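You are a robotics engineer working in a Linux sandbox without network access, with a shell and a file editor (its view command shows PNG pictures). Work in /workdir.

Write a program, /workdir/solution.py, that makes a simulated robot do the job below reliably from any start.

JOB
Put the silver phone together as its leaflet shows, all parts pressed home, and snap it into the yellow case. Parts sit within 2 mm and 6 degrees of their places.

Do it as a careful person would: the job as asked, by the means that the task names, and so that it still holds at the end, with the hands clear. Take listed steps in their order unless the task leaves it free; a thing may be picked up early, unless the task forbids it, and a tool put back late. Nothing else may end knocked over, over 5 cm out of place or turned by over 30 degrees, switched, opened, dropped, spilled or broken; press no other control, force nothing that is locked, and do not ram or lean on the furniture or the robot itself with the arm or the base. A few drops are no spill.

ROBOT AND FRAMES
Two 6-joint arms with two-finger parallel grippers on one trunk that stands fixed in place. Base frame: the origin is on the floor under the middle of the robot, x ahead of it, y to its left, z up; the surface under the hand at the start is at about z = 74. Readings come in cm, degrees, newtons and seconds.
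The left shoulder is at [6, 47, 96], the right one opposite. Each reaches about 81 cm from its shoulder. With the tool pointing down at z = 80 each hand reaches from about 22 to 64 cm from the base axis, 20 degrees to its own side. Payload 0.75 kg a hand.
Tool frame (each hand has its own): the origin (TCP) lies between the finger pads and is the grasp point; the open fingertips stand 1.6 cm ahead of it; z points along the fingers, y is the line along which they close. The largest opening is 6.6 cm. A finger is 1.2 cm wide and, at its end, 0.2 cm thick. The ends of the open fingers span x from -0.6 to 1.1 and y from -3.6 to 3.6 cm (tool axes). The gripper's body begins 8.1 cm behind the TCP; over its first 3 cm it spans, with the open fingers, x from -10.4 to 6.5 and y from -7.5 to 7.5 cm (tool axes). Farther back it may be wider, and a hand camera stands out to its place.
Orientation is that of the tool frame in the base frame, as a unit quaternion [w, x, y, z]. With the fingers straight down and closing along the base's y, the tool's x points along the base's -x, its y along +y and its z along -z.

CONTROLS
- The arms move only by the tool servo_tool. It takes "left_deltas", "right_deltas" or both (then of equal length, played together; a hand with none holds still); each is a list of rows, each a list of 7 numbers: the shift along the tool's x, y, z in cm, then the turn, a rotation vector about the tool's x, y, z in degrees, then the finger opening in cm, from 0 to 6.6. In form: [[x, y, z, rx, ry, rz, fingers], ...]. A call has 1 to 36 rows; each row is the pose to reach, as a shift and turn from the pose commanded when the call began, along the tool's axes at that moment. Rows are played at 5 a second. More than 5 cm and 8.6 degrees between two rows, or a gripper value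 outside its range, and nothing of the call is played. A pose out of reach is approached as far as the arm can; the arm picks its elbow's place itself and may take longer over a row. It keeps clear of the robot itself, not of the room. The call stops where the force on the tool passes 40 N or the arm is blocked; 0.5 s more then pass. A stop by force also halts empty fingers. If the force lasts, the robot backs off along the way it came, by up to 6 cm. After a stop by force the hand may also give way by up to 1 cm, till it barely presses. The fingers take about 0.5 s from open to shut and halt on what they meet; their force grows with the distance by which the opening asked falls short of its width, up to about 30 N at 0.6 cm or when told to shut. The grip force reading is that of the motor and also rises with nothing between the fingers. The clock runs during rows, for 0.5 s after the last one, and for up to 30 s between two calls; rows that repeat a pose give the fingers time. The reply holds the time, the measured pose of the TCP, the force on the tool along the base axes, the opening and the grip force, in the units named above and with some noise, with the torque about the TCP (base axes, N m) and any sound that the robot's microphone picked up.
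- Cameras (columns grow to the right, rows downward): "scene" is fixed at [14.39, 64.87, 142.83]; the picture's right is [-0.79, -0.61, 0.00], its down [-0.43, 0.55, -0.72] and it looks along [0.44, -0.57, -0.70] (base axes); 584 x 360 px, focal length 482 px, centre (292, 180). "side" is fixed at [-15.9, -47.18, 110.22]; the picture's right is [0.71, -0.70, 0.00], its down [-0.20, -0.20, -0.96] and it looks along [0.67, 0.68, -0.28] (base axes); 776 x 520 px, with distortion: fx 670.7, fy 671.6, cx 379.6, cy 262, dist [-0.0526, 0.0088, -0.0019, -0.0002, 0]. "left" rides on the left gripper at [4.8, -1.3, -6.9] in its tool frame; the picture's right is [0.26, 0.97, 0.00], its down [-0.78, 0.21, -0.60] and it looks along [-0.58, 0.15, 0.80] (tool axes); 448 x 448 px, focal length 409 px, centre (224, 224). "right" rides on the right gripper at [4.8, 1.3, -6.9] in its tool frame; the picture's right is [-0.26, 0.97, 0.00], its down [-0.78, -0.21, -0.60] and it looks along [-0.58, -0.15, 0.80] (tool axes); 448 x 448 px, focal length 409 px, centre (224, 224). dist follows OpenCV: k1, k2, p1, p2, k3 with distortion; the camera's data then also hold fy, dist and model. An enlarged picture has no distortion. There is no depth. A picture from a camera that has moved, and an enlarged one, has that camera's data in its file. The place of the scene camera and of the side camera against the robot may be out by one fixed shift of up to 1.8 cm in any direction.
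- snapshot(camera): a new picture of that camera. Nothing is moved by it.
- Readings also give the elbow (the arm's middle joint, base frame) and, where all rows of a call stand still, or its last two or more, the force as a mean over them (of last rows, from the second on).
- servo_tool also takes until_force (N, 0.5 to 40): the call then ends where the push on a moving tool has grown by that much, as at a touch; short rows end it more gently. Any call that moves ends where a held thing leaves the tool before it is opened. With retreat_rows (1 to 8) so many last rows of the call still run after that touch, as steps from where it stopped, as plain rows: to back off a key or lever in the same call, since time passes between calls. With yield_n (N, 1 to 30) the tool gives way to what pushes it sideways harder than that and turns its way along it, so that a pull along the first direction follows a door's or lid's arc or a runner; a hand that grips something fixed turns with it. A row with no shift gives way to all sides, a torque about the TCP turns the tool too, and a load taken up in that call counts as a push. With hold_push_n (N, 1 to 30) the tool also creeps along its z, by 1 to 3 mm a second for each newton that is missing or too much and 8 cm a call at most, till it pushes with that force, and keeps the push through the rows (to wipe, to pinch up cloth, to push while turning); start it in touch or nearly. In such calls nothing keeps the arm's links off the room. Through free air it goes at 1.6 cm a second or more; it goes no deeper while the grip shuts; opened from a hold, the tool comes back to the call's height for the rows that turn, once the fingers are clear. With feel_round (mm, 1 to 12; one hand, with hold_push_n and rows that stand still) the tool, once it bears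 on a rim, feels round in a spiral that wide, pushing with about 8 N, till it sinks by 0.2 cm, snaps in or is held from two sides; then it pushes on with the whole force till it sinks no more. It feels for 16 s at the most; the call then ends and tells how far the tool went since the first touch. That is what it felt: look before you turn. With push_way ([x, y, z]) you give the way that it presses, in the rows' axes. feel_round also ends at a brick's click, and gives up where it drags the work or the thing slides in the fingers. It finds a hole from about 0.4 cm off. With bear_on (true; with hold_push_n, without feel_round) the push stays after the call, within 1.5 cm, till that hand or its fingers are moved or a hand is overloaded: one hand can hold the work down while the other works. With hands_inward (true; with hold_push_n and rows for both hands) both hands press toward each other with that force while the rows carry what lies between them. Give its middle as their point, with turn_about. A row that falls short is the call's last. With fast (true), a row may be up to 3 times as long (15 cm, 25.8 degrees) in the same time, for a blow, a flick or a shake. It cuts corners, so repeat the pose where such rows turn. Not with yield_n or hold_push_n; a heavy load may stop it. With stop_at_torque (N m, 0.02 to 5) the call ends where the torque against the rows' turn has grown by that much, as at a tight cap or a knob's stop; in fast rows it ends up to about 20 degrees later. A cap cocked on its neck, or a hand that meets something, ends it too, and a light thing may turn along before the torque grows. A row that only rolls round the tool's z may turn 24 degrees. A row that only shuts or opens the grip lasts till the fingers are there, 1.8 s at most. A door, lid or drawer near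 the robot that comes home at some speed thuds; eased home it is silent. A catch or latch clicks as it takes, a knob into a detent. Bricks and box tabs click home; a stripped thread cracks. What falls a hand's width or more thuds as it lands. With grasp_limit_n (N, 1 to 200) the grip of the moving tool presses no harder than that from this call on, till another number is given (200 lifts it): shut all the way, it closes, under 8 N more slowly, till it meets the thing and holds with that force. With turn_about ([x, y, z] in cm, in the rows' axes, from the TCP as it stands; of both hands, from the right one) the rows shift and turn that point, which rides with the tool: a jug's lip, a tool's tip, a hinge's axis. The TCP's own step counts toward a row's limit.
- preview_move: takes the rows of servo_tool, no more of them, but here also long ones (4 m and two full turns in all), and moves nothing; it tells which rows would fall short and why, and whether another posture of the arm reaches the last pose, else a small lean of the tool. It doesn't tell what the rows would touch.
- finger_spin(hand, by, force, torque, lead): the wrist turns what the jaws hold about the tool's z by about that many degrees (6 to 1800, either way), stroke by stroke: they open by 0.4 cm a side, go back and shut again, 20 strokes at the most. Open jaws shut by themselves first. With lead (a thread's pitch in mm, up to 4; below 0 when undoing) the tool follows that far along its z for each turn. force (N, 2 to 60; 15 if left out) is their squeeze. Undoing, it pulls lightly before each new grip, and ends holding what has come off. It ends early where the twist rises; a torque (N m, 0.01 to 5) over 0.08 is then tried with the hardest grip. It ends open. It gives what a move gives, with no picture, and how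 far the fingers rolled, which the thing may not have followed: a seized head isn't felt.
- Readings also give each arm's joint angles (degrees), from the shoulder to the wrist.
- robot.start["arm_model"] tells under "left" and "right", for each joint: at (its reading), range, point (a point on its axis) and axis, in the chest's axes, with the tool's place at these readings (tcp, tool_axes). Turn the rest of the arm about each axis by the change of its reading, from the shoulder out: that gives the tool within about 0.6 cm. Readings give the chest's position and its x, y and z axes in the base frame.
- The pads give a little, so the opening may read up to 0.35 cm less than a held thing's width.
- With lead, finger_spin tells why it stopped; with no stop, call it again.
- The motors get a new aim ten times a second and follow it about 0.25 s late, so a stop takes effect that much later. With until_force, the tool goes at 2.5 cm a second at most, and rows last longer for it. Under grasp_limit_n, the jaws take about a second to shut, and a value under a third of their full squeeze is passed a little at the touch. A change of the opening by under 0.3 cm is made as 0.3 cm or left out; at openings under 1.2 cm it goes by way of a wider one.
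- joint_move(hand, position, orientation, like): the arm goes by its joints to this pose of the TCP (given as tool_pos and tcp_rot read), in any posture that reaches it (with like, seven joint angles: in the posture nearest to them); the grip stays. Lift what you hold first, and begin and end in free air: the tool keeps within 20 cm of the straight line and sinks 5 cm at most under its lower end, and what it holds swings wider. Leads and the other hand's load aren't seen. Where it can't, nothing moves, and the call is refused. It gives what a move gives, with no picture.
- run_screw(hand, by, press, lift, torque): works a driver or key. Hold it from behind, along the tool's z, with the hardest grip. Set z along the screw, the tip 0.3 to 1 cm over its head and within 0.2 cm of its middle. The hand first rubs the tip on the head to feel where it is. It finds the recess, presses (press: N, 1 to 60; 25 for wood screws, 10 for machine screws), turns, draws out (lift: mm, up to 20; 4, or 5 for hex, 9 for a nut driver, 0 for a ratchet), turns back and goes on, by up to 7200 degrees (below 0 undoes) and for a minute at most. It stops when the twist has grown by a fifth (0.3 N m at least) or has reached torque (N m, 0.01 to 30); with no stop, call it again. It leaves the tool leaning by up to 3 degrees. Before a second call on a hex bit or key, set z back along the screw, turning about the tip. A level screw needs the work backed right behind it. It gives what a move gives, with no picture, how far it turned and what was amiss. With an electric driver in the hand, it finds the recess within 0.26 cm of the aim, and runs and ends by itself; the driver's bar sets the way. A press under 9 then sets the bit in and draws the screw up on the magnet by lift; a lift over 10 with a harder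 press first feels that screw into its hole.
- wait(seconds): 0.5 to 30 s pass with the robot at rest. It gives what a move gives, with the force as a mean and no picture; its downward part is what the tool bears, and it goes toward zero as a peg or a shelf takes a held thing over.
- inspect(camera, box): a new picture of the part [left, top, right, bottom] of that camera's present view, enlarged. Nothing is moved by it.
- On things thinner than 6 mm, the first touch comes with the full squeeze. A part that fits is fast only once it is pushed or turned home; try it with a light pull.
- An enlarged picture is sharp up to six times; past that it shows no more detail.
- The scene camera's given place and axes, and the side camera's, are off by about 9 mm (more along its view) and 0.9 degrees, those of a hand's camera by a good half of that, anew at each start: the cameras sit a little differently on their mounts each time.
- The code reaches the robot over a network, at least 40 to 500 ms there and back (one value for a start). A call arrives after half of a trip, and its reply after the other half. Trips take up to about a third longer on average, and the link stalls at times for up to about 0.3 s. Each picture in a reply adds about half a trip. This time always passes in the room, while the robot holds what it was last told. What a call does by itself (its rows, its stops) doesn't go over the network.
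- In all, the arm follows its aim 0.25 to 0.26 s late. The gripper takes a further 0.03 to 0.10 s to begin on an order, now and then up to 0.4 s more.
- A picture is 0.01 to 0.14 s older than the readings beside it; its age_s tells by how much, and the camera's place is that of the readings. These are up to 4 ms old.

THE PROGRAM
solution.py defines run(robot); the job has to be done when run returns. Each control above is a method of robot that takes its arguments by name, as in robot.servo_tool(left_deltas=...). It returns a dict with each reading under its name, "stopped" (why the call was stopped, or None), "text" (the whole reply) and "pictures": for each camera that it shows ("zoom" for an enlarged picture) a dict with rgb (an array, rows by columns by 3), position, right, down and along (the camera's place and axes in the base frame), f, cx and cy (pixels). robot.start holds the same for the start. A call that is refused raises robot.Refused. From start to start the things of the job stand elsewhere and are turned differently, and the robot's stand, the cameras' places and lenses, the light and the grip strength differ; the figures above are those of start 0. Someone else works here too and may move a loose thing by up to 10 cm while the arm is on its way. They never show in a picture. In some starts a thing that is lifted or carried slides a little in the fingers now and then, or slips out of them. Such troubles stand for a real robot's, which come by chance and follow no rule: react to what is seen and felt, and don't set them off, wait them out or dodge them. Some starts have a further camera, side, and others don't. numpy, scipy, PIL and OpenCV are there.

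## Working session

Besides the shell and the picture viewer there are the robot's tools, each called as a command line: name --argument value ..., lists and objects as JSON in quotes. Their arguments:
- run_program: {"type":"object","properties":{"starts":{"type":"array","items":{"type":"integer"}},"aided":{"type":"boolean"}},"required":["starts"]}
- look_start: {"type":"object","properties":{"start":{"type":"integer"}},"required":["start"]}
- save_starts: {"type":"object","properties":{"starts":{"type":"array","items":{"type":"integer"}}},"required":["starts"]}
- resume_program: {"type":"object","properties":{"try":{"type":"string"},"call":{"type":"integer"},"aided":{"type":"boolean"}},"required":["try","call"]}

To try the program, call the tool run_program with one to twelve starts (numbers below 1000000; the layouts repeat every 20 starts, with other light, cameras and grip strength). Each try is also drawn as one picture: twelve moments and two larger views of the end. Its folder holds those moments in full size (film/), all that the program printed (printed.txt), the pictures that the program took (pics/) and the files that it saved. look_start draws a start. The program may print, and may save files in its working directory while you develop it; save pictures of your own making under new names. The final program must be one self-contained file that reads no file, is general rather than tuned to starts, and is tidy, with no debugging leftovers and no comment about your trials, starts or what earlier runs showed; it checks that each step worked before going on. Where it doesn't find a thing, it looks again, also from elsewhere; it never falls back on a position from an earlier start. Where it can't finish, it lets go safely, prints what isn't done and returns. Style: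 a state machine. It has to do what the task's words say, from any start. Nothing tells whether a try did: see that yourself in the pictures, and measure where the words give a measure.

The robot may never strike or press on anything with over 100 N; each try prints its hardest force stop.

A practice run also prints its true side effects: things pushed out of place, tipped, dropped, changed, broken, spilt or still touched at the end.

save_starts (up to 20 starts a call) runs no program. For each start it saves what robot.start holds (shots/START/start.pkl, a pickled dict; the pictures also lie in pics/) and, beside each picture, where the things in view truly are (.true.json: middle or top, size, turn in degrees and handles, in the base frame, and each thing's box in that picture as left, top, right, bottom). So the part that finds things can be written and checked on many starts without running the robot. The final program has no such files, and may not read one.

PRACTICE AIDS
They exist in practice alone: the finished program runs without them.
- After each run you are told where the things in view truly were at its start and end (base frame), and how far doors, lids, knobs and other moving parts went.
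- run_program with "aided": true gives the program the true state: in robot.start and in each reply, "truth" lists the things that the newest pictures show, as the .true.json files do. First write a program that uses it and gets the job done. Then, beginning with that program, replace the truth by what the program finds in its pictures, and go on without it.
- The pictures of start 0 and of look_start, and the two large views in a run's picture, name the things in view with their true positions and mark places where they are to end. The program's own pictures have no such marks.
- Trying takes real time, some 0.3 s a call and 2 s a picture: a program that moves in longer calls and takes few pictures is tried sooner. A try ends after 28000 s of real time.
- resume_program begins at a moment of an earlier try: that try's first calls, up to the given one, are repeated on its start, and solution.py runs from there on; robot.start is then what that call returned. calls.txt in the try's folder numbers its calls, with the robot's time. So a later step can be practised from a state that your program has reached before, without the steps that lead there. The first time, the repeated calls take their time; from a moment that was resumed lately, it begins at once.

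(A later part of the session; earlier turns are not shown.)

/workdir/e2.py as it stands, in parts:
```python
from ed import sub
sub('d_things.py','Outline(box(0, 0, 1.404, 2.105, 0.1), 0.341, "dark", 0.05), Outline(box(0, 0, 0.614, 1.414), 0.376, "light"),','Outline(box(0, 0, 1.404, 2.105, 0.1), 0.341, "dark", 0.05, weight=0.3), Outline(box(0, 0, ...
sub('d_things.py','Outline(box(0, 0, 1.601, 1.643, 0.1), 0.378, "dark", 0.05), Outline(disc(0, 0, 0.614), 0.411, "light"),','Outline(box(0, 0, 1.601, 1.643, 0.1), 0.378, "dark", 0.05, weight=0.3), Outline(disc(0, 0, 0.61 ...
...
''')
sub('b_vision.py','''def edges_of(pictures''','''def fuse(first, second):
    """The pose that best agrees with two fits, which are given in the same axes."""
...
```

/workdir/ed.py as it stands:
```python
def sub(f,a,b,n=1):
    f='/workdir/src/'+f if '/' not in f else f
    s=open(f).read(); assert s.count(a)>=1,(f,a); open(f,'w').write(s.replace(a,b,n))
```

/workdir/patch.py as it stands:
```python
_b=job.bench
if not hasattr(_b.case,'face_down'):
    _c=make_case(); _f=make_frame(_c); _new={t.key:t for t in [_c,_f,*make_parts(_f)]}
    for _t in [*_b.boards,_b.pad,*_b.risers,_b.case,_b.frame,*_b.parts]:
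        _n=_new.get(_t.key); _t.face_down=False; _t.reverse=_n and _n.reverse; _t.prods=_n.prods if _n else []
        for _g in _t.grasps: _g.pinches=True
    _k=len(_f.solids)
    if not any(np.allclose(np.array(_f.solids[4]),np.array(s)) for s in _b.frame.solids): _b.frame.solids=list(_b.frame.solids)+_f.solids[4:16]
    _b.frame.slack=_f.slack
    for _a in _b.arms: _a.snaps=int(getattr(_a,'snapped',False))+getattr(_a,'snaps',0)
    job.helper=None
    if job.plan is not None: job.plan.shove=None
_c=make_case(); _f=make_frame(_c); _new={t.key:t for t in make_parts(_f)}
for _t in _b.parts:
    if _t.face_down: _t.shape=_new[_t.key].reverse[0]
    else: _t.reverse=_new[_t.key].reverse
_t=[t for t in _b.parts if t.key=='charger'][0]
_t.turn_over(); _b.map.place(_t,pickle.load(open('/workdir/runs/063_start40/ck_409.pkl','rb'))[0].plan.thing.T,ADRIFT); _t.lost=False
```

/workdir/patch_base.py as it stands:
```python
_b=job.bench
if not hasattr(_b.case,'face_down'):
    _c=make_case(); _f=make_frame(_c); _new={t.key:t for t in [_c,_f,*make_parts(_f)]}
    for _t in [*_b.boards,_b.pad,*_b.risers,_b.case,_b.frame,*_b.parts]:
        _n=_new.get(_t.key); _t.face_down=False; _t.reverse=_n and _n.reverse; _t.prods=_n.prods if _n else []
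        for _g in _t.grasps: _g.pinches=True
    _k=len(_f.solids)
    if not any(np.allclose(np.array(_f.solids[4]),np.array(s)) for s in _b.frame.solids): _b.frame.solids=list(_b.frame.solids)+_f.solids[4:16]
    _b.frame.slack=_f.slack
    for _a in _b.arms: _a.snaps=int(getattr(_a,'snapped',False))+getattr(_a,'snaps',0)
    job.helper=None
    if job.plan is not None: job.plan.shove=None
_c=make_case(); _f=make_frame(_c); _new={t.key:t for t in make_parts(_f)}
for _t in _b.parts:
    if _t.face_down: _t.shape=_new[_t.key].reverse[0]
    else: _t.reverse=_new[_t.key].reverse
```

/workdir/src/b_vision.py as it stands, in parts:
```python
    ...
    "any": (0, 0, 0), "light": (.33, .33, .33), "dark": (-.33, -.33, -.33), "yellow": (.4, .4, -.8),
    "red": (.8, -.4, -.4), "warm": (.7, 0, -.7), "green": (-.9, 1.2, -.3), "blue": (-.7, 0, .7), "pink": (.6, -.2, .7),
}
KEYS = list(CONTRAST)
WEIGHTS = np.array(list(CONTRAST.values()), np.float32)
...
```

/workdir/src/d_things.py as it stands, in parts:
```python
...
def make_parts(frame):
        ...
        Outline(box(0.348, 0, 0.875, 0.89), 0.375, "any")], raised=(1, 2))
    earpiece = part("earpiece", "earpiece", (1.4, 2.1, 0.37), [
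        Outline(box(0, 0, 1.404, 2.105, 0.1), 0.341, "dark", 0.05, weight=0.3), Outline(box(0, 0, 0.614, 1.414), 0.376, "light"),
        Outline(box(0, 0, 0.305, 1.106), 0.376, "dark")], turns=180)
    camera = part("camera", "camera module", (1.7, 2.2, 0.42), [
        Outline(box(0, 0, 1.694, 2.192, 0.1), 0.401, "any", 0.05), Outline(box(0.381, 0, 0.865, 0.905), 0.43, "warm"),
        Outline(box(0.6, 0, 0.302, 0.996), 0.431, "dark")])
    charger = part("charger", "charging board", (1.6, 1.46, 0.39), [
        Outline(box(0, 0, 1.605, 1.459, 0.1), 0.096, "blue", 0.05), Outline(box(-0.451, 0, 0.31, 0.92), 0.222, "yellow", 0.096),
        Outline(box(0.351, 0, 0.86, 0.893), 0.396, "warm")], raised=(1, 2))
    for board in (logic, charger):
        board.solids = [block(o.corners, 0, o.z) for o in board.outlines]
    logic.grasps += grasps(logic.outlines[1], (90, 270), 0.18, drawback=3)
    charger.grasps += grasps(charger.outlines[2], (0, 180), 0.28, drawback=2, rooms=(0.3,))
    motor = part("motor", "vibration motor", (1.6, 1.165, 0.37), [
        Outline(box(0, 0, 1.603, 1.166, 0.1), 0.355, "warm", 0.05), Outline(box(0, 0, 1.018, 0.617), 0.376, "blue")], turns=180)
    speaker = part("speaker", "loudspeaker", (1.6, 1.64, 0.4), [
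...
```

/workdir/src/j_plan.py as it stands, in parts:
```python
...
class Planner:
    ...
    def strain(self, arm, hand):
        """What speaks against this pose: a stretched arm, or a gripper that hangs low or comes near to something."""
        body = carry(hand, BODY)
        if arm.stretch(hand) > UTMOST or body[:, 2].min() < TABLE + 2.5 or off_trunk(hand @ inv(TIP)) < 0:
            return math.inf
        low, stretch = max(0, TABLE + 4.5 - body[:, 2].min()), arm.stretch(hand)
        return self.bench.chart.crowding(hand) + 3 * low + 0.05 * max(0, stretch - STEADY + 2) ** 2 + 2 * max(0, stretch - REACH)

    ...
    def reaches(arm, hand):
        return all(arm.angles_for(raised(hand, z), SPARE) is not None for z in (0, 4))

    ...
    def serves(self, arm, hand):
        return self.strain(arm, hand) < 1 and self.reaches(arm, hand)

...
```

View /workdir/v/a.jpg

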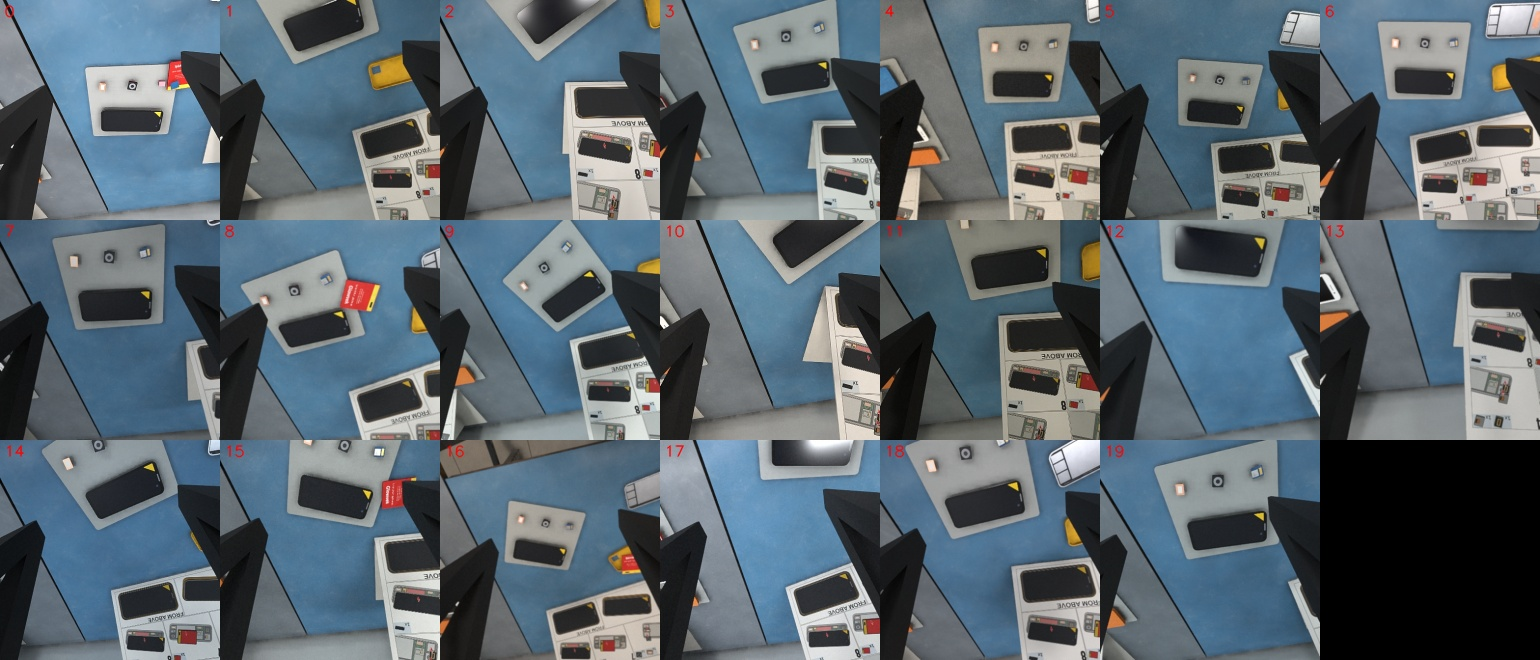

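```bash
cd /workdir && python3 - <<'P'
from ed import sub
sub('b_vision.py','''"blue": (-.7, 0, .7), "pink": (.6, -.2, .7),
''','''"blue": (-.7, 0, .7), "pink": (.6, -.2, .7),
    "navy": (-1.1, -.1, .45),
''')
sub('d_things.py','0.096, "blue", 0.05)','0.096, "navy", 0.05)')
sub('j_plan.py',"return self.strain(arm, hand) < 1 and self.reaches(arm, hand)","return self.strain(arm, hand) < 2 and self.reaches(arm, hand)")
P
cp patch_base.py patch.py; ./rs.sh miss=earpiece,camera,motor,speaker,battery; cat ls.py t46.py
```

```text
{'miss': 'earpiece,camera,motor,speaker,battery'}
# short summary of run logs: python3 ls.py 040 [starts...]
import sys,glob,re
run=sys.argv[1]
for d in sorted(glob.glob(f'/workdir/runs/{run}_start*'),key=lambda s:int(s.split('start')[1])):
    n=d.split('start')[1]
    if len(sys.argv)>2 and n not in sys.argv[2:]: continue
    try: L=open(d+'/log.txt').read().split('\n')
    except OSError: print(n,'no log'); continue
    out=[]; st=''; t=0
    for l in L:
        m=re.match(r'\[(\d+)\] t=(\d+) (\w+) (\S+)',l)
        if m:
            st=f'{m[1]}:{m[3].lower()} {m[4]}'; t=m[2]
            if m[3]=='NEXT_STEP': out.append('+'+m[4][:4])
            if m[3]=='GRASP': out.append('g')
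            if m[3]=='PRESS': out.append('p')
        elif 'MISS on' in l: out.append('M')
        elif 'FUSED' in l: out.append('f')
        elif 'TROUBLE' in l: out.append(f'\n   !{st}:{l.split("TROUBLE")[1][:70]}\n  ')
        elif l.startswith('  plan') and 'site' in l: w=l.split(); out.append(f'mv({w[1]},{w[2][0]})')
        elif 'thud' in l or 'crack' in l: out.append('<'+l.strip()[:50]+'>')
    print(n,f't={t}',''.join(o if len(o)==1 else ' '+o+' ' for o in out).replace('  ',' '))
import glob,re,sys
for f in sorted(glob.glob('/workdir/runs/*/log.txt')):
    run=f.split('/')[3]
    if run[:3]<sys.argv[1]: continue
    L=open(f).read().split('\n'); lie=None
    for i,l in enumerate(L):
        if l.startswith('  LIE'): lie=l
        m=re.match(r'\[(\d+)\] t=\d+ SET_RIGHT (\w+)',l)
        if m:
            kind='slide'; plan=''; res='?'; tr=''
            for x in L[i+1:]:
                if x.startswith('  plan') and not plan: w=x.split(); plan=f"t{w[4]} bite {x.split('bite ')[1][:4]}"
                if ' LOWER ' in x: kind='lift'
                if 'TROUBLE' in x: tr+=' !'+x[10:45]
                if x.startswith('  LIE'): res=x[x.index('['):]; break
            print(run,m[1],m[2],re.sub(r'\s+',' ',lie[lie.index('['):]).replace('true tilt','T'),kind,plan,'->',re.sub(r'\s+',' ',res).replace('true tilt','T'),tr)
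```

run_program --starts '[60,61,64,67,72,73]' --aided true

```text
start 60: the program ran to its end; ended at 931 s after 614 calls; force stops 0; side effects: none; picture: runs/066_start60/film.png
truly, at the start (base frame, cm): yellow phone case middle [48.8, 7.9, 74.4], turned -98.0 degrees; earpiece speaker middle [36.5, 33.9, 75.5], turned 19.0 degrees; square loudspeaker middle [46.5, -13.7, 75.5], turned -113.0 degrees; vibration motor middle [45.4, -19.1, 75.5], turned -21.0 degrees; silver phone frame middle [34.5, 6.3, 74.3], turned -106.0 degrees; green logic board middle [47.4, 26.4, 75.4], turned -71.0 degrees; steel shield lid middle [47.0, 32.1, 75.4], turned -57.0 degrees; camera module middle [45.0, 36.7, 75.5], turned -80.0 degrees; blue charging board middle [48.3, -6.1, 75.2], turned 94.0 degrees; slim red battery middle [46.9, -4.6, 74.6], turned -10.0 degrees; black touch screen middle [54.8, -15.3, 75.4], turned -104.0 degrees; square parts board middle [51.4, -14.6, 74.6], turned -101.0 degrees; square parts board middle [42.2, 30.0, 74.6], turned -71.0 degrees; smartphone leaflet middle [67.1, 22.0, 87.3], turned -97.0 degrees; blue silicone pad middle [42.0, -48.8, 75.4], turned -88.0 degrees
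truly, at the end (base frame, cm): yellow phone case middle [48.8, 7.9, 74.4], turned -98.0 degrees; earpiece speaker middle [36.3, 33.6, 75.9], turned 38.0 degrees; square loudspeaker middle [46.5, -13.7, 75.5], turned -113.0 degrees; vibration motor middle [45.4, -19.1, 75.5], turned -21.0 degrees; silver phone frame middle [39.3, 37.8, 75.2], turned 40.0 degrees; green logic board middle [37.1, 35.9, 75.4], turned 40.0 degrees; steel shield lid middle [37.2, 35.9, 75.6], turned 40.0 degrees; camera module middle [45.7, 38.2, 75.1], turned -75.0 degrees; blue charging board middle [48.3, -6.1, 75.2], turned 94.0 degrees; slim red battery middle [46.9, -4.6, 74.6], turned -10.0 degrees; black touch screen middle [54.8, -15.3, 75.4], turned -104.0 degrees; square parts board middle [42.2, 30.0, 74.6], turned -71.0 degrees; blue silicone pad middle [42.0, -48.8, 75.4], turned -88.0 degrees; open red phone middle [50.2, -48.8, 75.6], turned -93.0 degrees; green lead middle [35.9, 60.5, 74.2]; green plug middle [47.2, 57.1, 74.5], turned -90.0 degrees
Pressed home: logic board
Pressed home: shield lid
[240] lower earpiece: Setback: the earpiece won't come to rest over its seat
[243] lower earpiece: Setback: the phone isn't where it was
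[433] lower earpiece: Setback: the phone is nowhere to be seen
Not yet in its seat: earpiece
Not yet in its seat: earpiece
Not yet in its seat: earpiece
Not yet in its seat: earpiece
[603] grasp earpiece: Setback: the phone isn't where it was
Not yet in its seat: earpiece
Not done: earpiece, camera module, charging board, vibration motor, loudspeaker, battery, screen, phone
calls 614 pics 260 clock 931

start 61: the program ran to its end; ended at 1769 s after 1192 calls; force stops 0; side effects: none; picture: runs/066_start61/film.png
truly, at the start (base frame, cm): yellow phone case middle [51.6, -1.9, 74.4], turned 92.0 degrees; earpiece speaker middle [44.4, 30.2, 75.5], turned 2.0 degrees; square loudspeaker middle [30.2, -15.1, 75.5], turned -97.0 degrees; vibration motor middle [30.7, -20.5, 75.5], turned -5.0 degrees; silver phone frame middle [35.0, 9.3, 74.3], turned -96.0 degrees; green logic board middle [52.7, 20.0, 75.4], turned -88.0 degrees; steel shield lid middle [53.9, 25.5, 75.4], turned -74.0 degrees; camera module middle [53.4, 30.5, 75.5], turned -97.0 degrees; blue charging board middle [29.7, -9.6, 75.5], turned -77.0 degrees; slim red battery middle [33.7, 18.9, 74.6], turned -131.0 degrees; black touch screen middle [38.7, -14.3, 75.4], turned -88.0 degrees; square parts board middle [35.2, -14.6, 74.6], turned -85.0 degrees; square parts board middle [48.8, 24.8, 74.6], turned -88.0 degrees; smartphone leaflet middle [73.2, 6.3, 87.3], turned -83.0 degrees
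truly, at the end (base frame, cm): yellow phone case middle [51.6, -2.0, 74.4], turned 90.0 degrees; earpiece speaker middle [30.9, 33.5, 74.3], turned 80.0 degrees; square loudspeaker middle [30.2, -15.1, 75.5], turned -97.0 degrees; vibration motor middle [30.7, -20.5, 75.5], turned -5.0 degrees; silver phone frame middle [31.1, 35.0, 74.3], turned 0.0 degrees; green logic board middle [28.2, 35.0, 74.3], turned 0.0 degrees; steel shield lid middle [28.2, 34.9, 74.5], turned 1.0 degrees; camera module middle [53.4, 30.5, 75.5], turned -97.0 degrees; blue charging board middle [29.7, -9.6, 75.5], turned -77.0 degrees; slim red battery middle [31.2, 23.8, 74.2], turned -131.0 degrees; black touch screen middle [38.7, -14.3, 75.4], turned -88.0 degrees; square parts board middle [35.2, -14.6, 74.6], turned -85.0 degrees; green lead middle [35.9, 55.5, 74.2]; blue silicone pad middle [42.0, -53.8, 75.4], turned -88.0 degrees; square parts board middle [48.8, 24.8, 74.6], turned -88.0 degrees; green plug middle [47.2, 52.1, 74.5], turned -90.0 degrees
Pressed home: logic board
Pressed home: shield lid
Not yet in its seat: earpiece
Not yet in its seat: earpiece
Not yet in its seat: earpiece
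Not yet in its seat: earpiece
[369] lower earpiece: Setback: the phone isn't where it was
[428] lower earpiece: Setback: the left arm can't reach that far
[429] lower earpiece: Setback: stopped in row 4 (left hand): the held thing left the tool; the commanded pose is now the measured one
[662] grasp earpiece: Setback: the fingers missed the earpiece
[735] choose earpiece: Setback: there is no way to move the earpiece
[913] grasp earpiece: Setback: the fingers missed the earpiece
[1055] grasp earpiece: Setback: the fingers missed the earpiece
[1185] grasp earpiece: Setback: the fingers can't get beside the earpiece
[1190] grasp earpiece: Setback: the earpiece isn't where it was
Not done: earpiece, camera module, charging board, vibration motor, loudspeaker, battery, screen, phone
calls 1192 pics 676 clock 1769

start 64: the program ran to its end; ended at 819 s after 563 calls; force stops 0; side effects: none; picture: runs/066_start64/film.png
truly, at the start (base frame, cm): yellow phone case middle [50.7, -6.8, 74.7], turned 151.0 degrees; earpiece speaker middle [40.1, 15.0, 75.5], turned 0.0 degrees; square loudspeaker middle [41.0, -33.9, 75.5], turned -112.0 degrees; vibration motor middle [40.0, -39.3, 75.5], turned -20.0 degrees; silver phone frame middle [36.3, -16.1, 74.3], turned -84.0 degrees; green logic board middle [48.1, 4.5, 75.4], turned -90.0 degrees; steel shield lid middle [49.5, 10.0, 75.4], turned -76.0 degrees; camera module middle [49.1, 15.0, 75.5], turned -99.0 degrees; blue charging board middle [41.9, -28.5, 75.5], turned -92.0 degrees; slim red battery middle [52.5, -1.6, 74.5], turned 72.0 degrees; black touch screen middle [49.3, -35.4, 75.4], turned -103.0 degrees; square parts board middle [45.9, -34.8, 74.6], turned -100.0 degrees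; smartphone leaflet middle [71.1, -21.3, 87.3], turned -95.0 degrees; square parts board middle [44.3, 9.5, 74.6], turned -90.0 degrees; blue silicone pad middle [42.0, -68.8, 75.4], turned -88.0 degrees; open red phone middle [50.2, -68.8, 75.6], turned -93.0 degrees
truly, at the end (base frame, cm): yellow phone case middle [50.7, -6.8, 74.7], turned 151.0 degrees; earpiece speaker middle [29.2, 4.2, 74.2], turned -84.0 degrees; square loudspeaker middle [41.0, -33.9, 75.5], turned -112.0 degrees; vibration motor middle [40.0, -39.3, 75.5], turned -20.0 degrees; silver phone frame middle [28.0, 29.2, 74.3], turned -93.0 degrees; green logic board middle [28.1, 32.1, 74.3], turned -93.0 degrees; steel shield lid middle [28.0, 32.1, 74.5], turned -93.0 degrees; camera module middle [49.1, 15.0, 75.5], turned -99.0 degrees; blue charging board middle [41.9, -28.5, 75.5], turned -92.0 degrees; slim red battery middle [52.5, -1.6, 74.5], turned 72.0 degrees; black touch screen middle [49.3, -35.4, 75.4], turned -103.0 degrees; square parts board middle [44.3, 9.5, 74.6], turned -90.0 degrees; square parts board middle [45.9, -34.8, 74.6], turned -100.0 degrees; green lead middle [35.9, 40.5, 74.2]; green plug middle [47.1, 37.1, 74.5], turned -90.0 degrees; green plug middle [47.1, 43.9, 74.5], turned -90.0 degrees
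Pressed home: logic board
Pressed home: shield lid
Not yet in its seat: earpiece
[227] slide earpiece: Setback: stopped in row 1 (left hand): the held thing left the tool; the commanded pose is now the measured one
Not yet in its seat: earpiece
Not yet in its seat: earpiece
[294] grasp earpiece: Setback: the fingers can't get beside the earpiece
Not yet in its seat: earpiece
Not yet in its seat: earpiece
[362] lower earpiece: Setback: the phone isn't where it was
[458] lower earpiece: Setback: the phone is nowhere to be seen
[555] lower earpiece: Setback: the phone is nowhere to be seen
Not done: earpiece, camera module, charging board, vibration motor, loudspeaker, battery, screen, phone
calls 563 pics 231 clock 819

start 67: the program ran to its end; ended at 843 s after 609 calls; force stops 0; side effects: none; picture: runs/066_start67/film.png
truly, at the start (base frame, cm): yellow phone case middle [51.9, -0.3, 74.4], turned -65.0 degrees; earpiece speaker middle [41.1, 28.0, 75.5], turned 8.0 degrees; square loudspeaker middle [39.9, -23.2, 75.5], turned -109.0 degrees; vibration motor middle [39.3, -28.7, 75.5], turned -17.0 degrees; silver phone frame middle [36.1, -2.5, 74.3], turned -86.0 degrees; green logic board middle [50.5, 18.7, 75.4], turned -82.0 degrees; steel shield lid middle [51.1, 24.4, 75.4], turned -68.0 degrees; camera module middle [50.0, 29.2, 75.5], turned -91.0 degrees; blue charging board middle [40.6, -17.8, 75.5], turned -89.0 degrees; slim red battery middle [51.8, 6.3, 75.1], turned -178.0 degrees; black touch screen middle [48.4, -24.3, 75.4], turned -100.0 degrees; square parts board middle [44.9, -23.9, 74.6], turned -97.0 degrees; square parts board middle [46.0, 23.1, 74.6], turned -82.0 degrees; smartphone leaflet middle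 [69.8, 8.4, 87.3], turned -91.0 degrees
truly, at the end (base frame, cm): yellow phone case middle [51.9, -0.3, 74.4], turned -65.0 degrees; earpiece speaker middle [28.9, 4.7, 74.2], turned -82.0 degrees; square loudspeaker middle [39.9, -23.2, 75.5], turned -109.0 degrees; vibration motor middle [39.3, -28.7, 75.5], turned -17.0 degrees; silver phone frame middle [2.4, 20.7, 4.9], turned 25.0 degrees; green logic board middle [-0.3, 19.5, 4.9], turned 25.0 degrees; steel shield lid middle [-0.2, 19.4, 5.1], turned 24.0 degrees; camera module middle [50.0, 29.3, 75.5], turned -91.0 degrees; blue charging board middle [40.6, -17.8, 75.5], turned -89.0 degrees; slim red battery middle [51.8, 6.3, 75.1], turned -178.0 degrees; black touch screen middle [48.4, -24.3, 75.4], turned -100.0 degrees; green lead middle [35.9, 50.5, 74.2]; square parts board middle [44.9, -23.9, 74.6], turned -97.0 degrees; square parts board middle [46.0, 23.1, 74.6], turned -82.0 degrees; green plug middle [47.2, 47.1, 74.5], turned -90.0 degrees; blue silicone pad middle [42.0, -58.8, 75.4], turned -88.0 degrees
Pressed home: logic board
[139] grasp shield: Setback: stopped in row 4 (left hand): the held thing left the tool; the commanded pose is now the measured one
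Pressed home: shield lid
Not yet in its seat: earpiece
Not yet in its seat: earpiece
Not yet in its seat: earpiece
Not yet in its seat: earpiece
[322] lower earpiece: Setback: the phone isn't where it was
[464] lower earpiece: Setback: the phone is nowhere to be seen
[598] lower earpiece: Setback: the phone is nowhere to be seen
Not done: earpiece, camera module, charging board, vibration motor, loudspeaker, battery, screen, phone
calls 609 pics 286 clock 843

start 72: the program ran to its end; ended at 849 s after 573 calls; force stops 0; side effects: none; picture: runs/066_start72/film.png
truly, at the start (base frame, cm): yellow phone case middle [44.7, 6.7, 74.4], turned -85.0 degrees; earpiece speaker middle [31.2, 35.9, 75.5], turned -21.0 degrees; square loudspeaker middle [32.3, -12.4, 75.5], turned -120.0 degrees; vibration motor middle [30.6, -17.6, 75.5], turned -28.0 degrees; silver phone frame middle [32.8, 7.4, 74.3], turned -91.0 degrees; green logic board middle [34.9, 23.3, 75.4], turned -111.0 degrees; steel shield lid middle [38.2, 27.9, 75.4], turned -97.0 degrees; camera module middle [39.6, 32.7, 75.5], turned -120.0 degrees; blue charging board middle [34.0, -7.1, 75.5], turned -100.0 degrees; slim red battery middle [24.4, 14.8, 74.2], turned -143.0 degrees; black touch screen middle [40.4, -15.0, 75.4], turned -111.0 degrees; square parts board middle [33.1, 29.3, 74.6], turned -111.0 degrees; square parts board middle [37.1, -13.9, 74.6], turned -108.0 degrees; smartphone leaflet middle [67.4, 17.1, 87.3], turned -74.0 degrees; green plug middle [42.2, 57.1, 74.5], turned -90.0 degrees
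truly, at the end (base frame, cm): yellow phone case middle [44.7, 6.7, 74.4], turned -85.0 degrees; earpiece speaker middle [25.5, 25.7, 75.6], turned 46.0 degrees; square loudspeaker middle [32.3, -12.4, 75.5], turned -120.0 degrees; vibration motor middle [30.6, -17.6, 75.5], turned -28.0 degrees; silver phone frame middle [22.9, 21.1, 75.0], turned -134.0 degrees; green logic board middle [24.9, 23.2, 75.2], turned -134.0 degrees; steel shield lid middle [24.8, 23.2, 75.5], turned -134.0 degrees; camera module middle [39.6, 32.9, 75.5], turned -120.0 degrees; blue charging board middle [34.0, -7.1, 75.5], turned -100.0 degrees; slim red battery middle [24.6, 14.6, 74.2], turned -141.0 degrees; black touch screen middle [40.4, -15.0, 75.4], turned -111.0 degrees; square parts board middle [33.2, 29.4, 74.6], turned -111.0 degrees; blue silicone pad middle [37.0, -48.8, 75.4], turned -88.0 degrees; open red phone middle [45.2, -48.8, 75.6], turned -93.0 degrees; square parts board middle [37.1, -13.9, 74.6], turned -108.0 degrees; long parts board middle [49.3, -48.8, 74.6], turned -90.0 degrees
Pressed home: logic board
Pressed home: shield lid
Not yet in its seat: earpiece
Not yet in its seat: earpiece
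Not yet in its seat: earpiece
Not yet in its seat: earpiece
[302] lower earpiece: Setback: the phone isn't where it was
[336] lower earpiece: Setback: the left arm can't reach that far
[338] lower earpiece: Setback: the left arm can't reach that far
Not yet in its seat: earpiece
[439] grasp earpiece: Setback: the fingers can't get beside the earpiece
Not yet in its seat: earpiece
[473] grasp earpiece: Setback: the fingers can't get beside the earpiece
Not yet in its seat: earpiece
[506] grasp earpiece: Setback: the fingers can't get beside the earpiece
Not yet in its seat: earpiece
[538] grasp earpiece: Setback: the fingers can't get beside the earpiece
Not yet in its seat: earpiece
[571] grasp earpiece: Setback: the fingers can't get beside the earpiece
Not done: earpiece, camera module, charging board, vibration motor, loudspeaker, battery, screen, phone
calls 573 pics 157 clock 849

start 73: the program ran to its end; ended at 835 s after 553 calls; force stops 0; side effects: none; picture: runs/066_start73/film.png
truly, at the start (base frame, cm): yellow phone case middle [41.5, -9.7, 74.4], turned -78.0 degrees; earpiece speaker middle [30.2, 19.0, 75.5], turned -18.0 degrees; square loudspeaker middle [29.8, -29.8, 75.5], turned -113.0 degrees; vibration motor middle [28.8, -35.2, 75.5], turned -21.0 degrees; silver phone frame middle [23.7, -9.8, 74.3], turned -76.0 degrees; green logic board middle [34.6, 6.6, 75.4], turned -108.0 degrees; steel shield lid middle [37.6, 11.4, 75.4], turned -94.0 degrees; camera module middle [38.7, 16.3, 75.5], turned -117.0 degrees; blue charging board middle [30.8, -24.4, 75.5], turned -93.0 degrees; slim red battery middle [28.7, 6.5, 75.3], turned 129.0 degrees; black touch screen middle [38.1, -31.4, 75.4], turned -104.0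 degrees; square parts board middle [32.5, 12.5, 74.6], turned -108.0 degrees; square parts board middle [34.7, -30.7, 74.6], turned -101.0 degrees; smartphone leaflet middle [63.2, -18.4, 87.3], turned -101.0 degrees; blue silicone pad middle [32.0, -68.8, 75.4], turned -88.0 degrees; open red phone middle [40.2, -68.8, 75.6], turned -93.0 degrees
truly, at the end (base frame, cm): yellow phone case middle [41.4, -9.7, 74.4], turned -78.0 degrees; earpiece speaker middle [39.1, -4.9, 74.4], turned -78.0 degrees; square loudspeaker middle [44.0, -14.5, 74.5], turned 103.0 degrees; vibration motor middle [40.8, -15.2, 74.4], turned -77.0 degrees; silver phone frame middle [41.4, -9.7, 74.5], turned -78.0 degrees; green logic board middle [40.8, -6.9, 74.4], turned -78.0 degrees; steel shield lid middle [40.7, -6.9, 74.6], turned -78.0 degrees; camera module middle [41.6, -4.4, 74.5], turned -77.0 degrees; blue charging board middle [42.3, -14.9, 74.5], turned -77.0 degrees; slim red battery middle [41.7, -11.0, 74.5], turned -78.0 degrees; black touch screen middle [41.4, -9.7, 74.9], turned -78.0 degrees; green lead middle [25.9, 40.5, 74.2]; square parts board middle [34.7, -30.7, 74.6], turned -101.0 degrees; green plug middle [37.1, 37.1, 74.5], turned -90.0 degrees; green plug middle [37.1, 43.9, 74.5], turned -90.0 degrees; white plug middle [36.9, 52.1, 74.4], turned -90.0 degrees
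[70] grasp logic: Setback: the phone isn't where it was
Pressed home: logic board
Pressed home: shield lid
Pressed home: earpiece
Pressed home: camera module
Pressed home: charging board
Pressed home: vibration motor
Pressed home: loudspeaker
Pressed home: battery
Not yet in its seat: screen
Pressed home: screen
Pressed home: phone
The phone is put together and in its case.
calls 553 pics 159 clock 835
```

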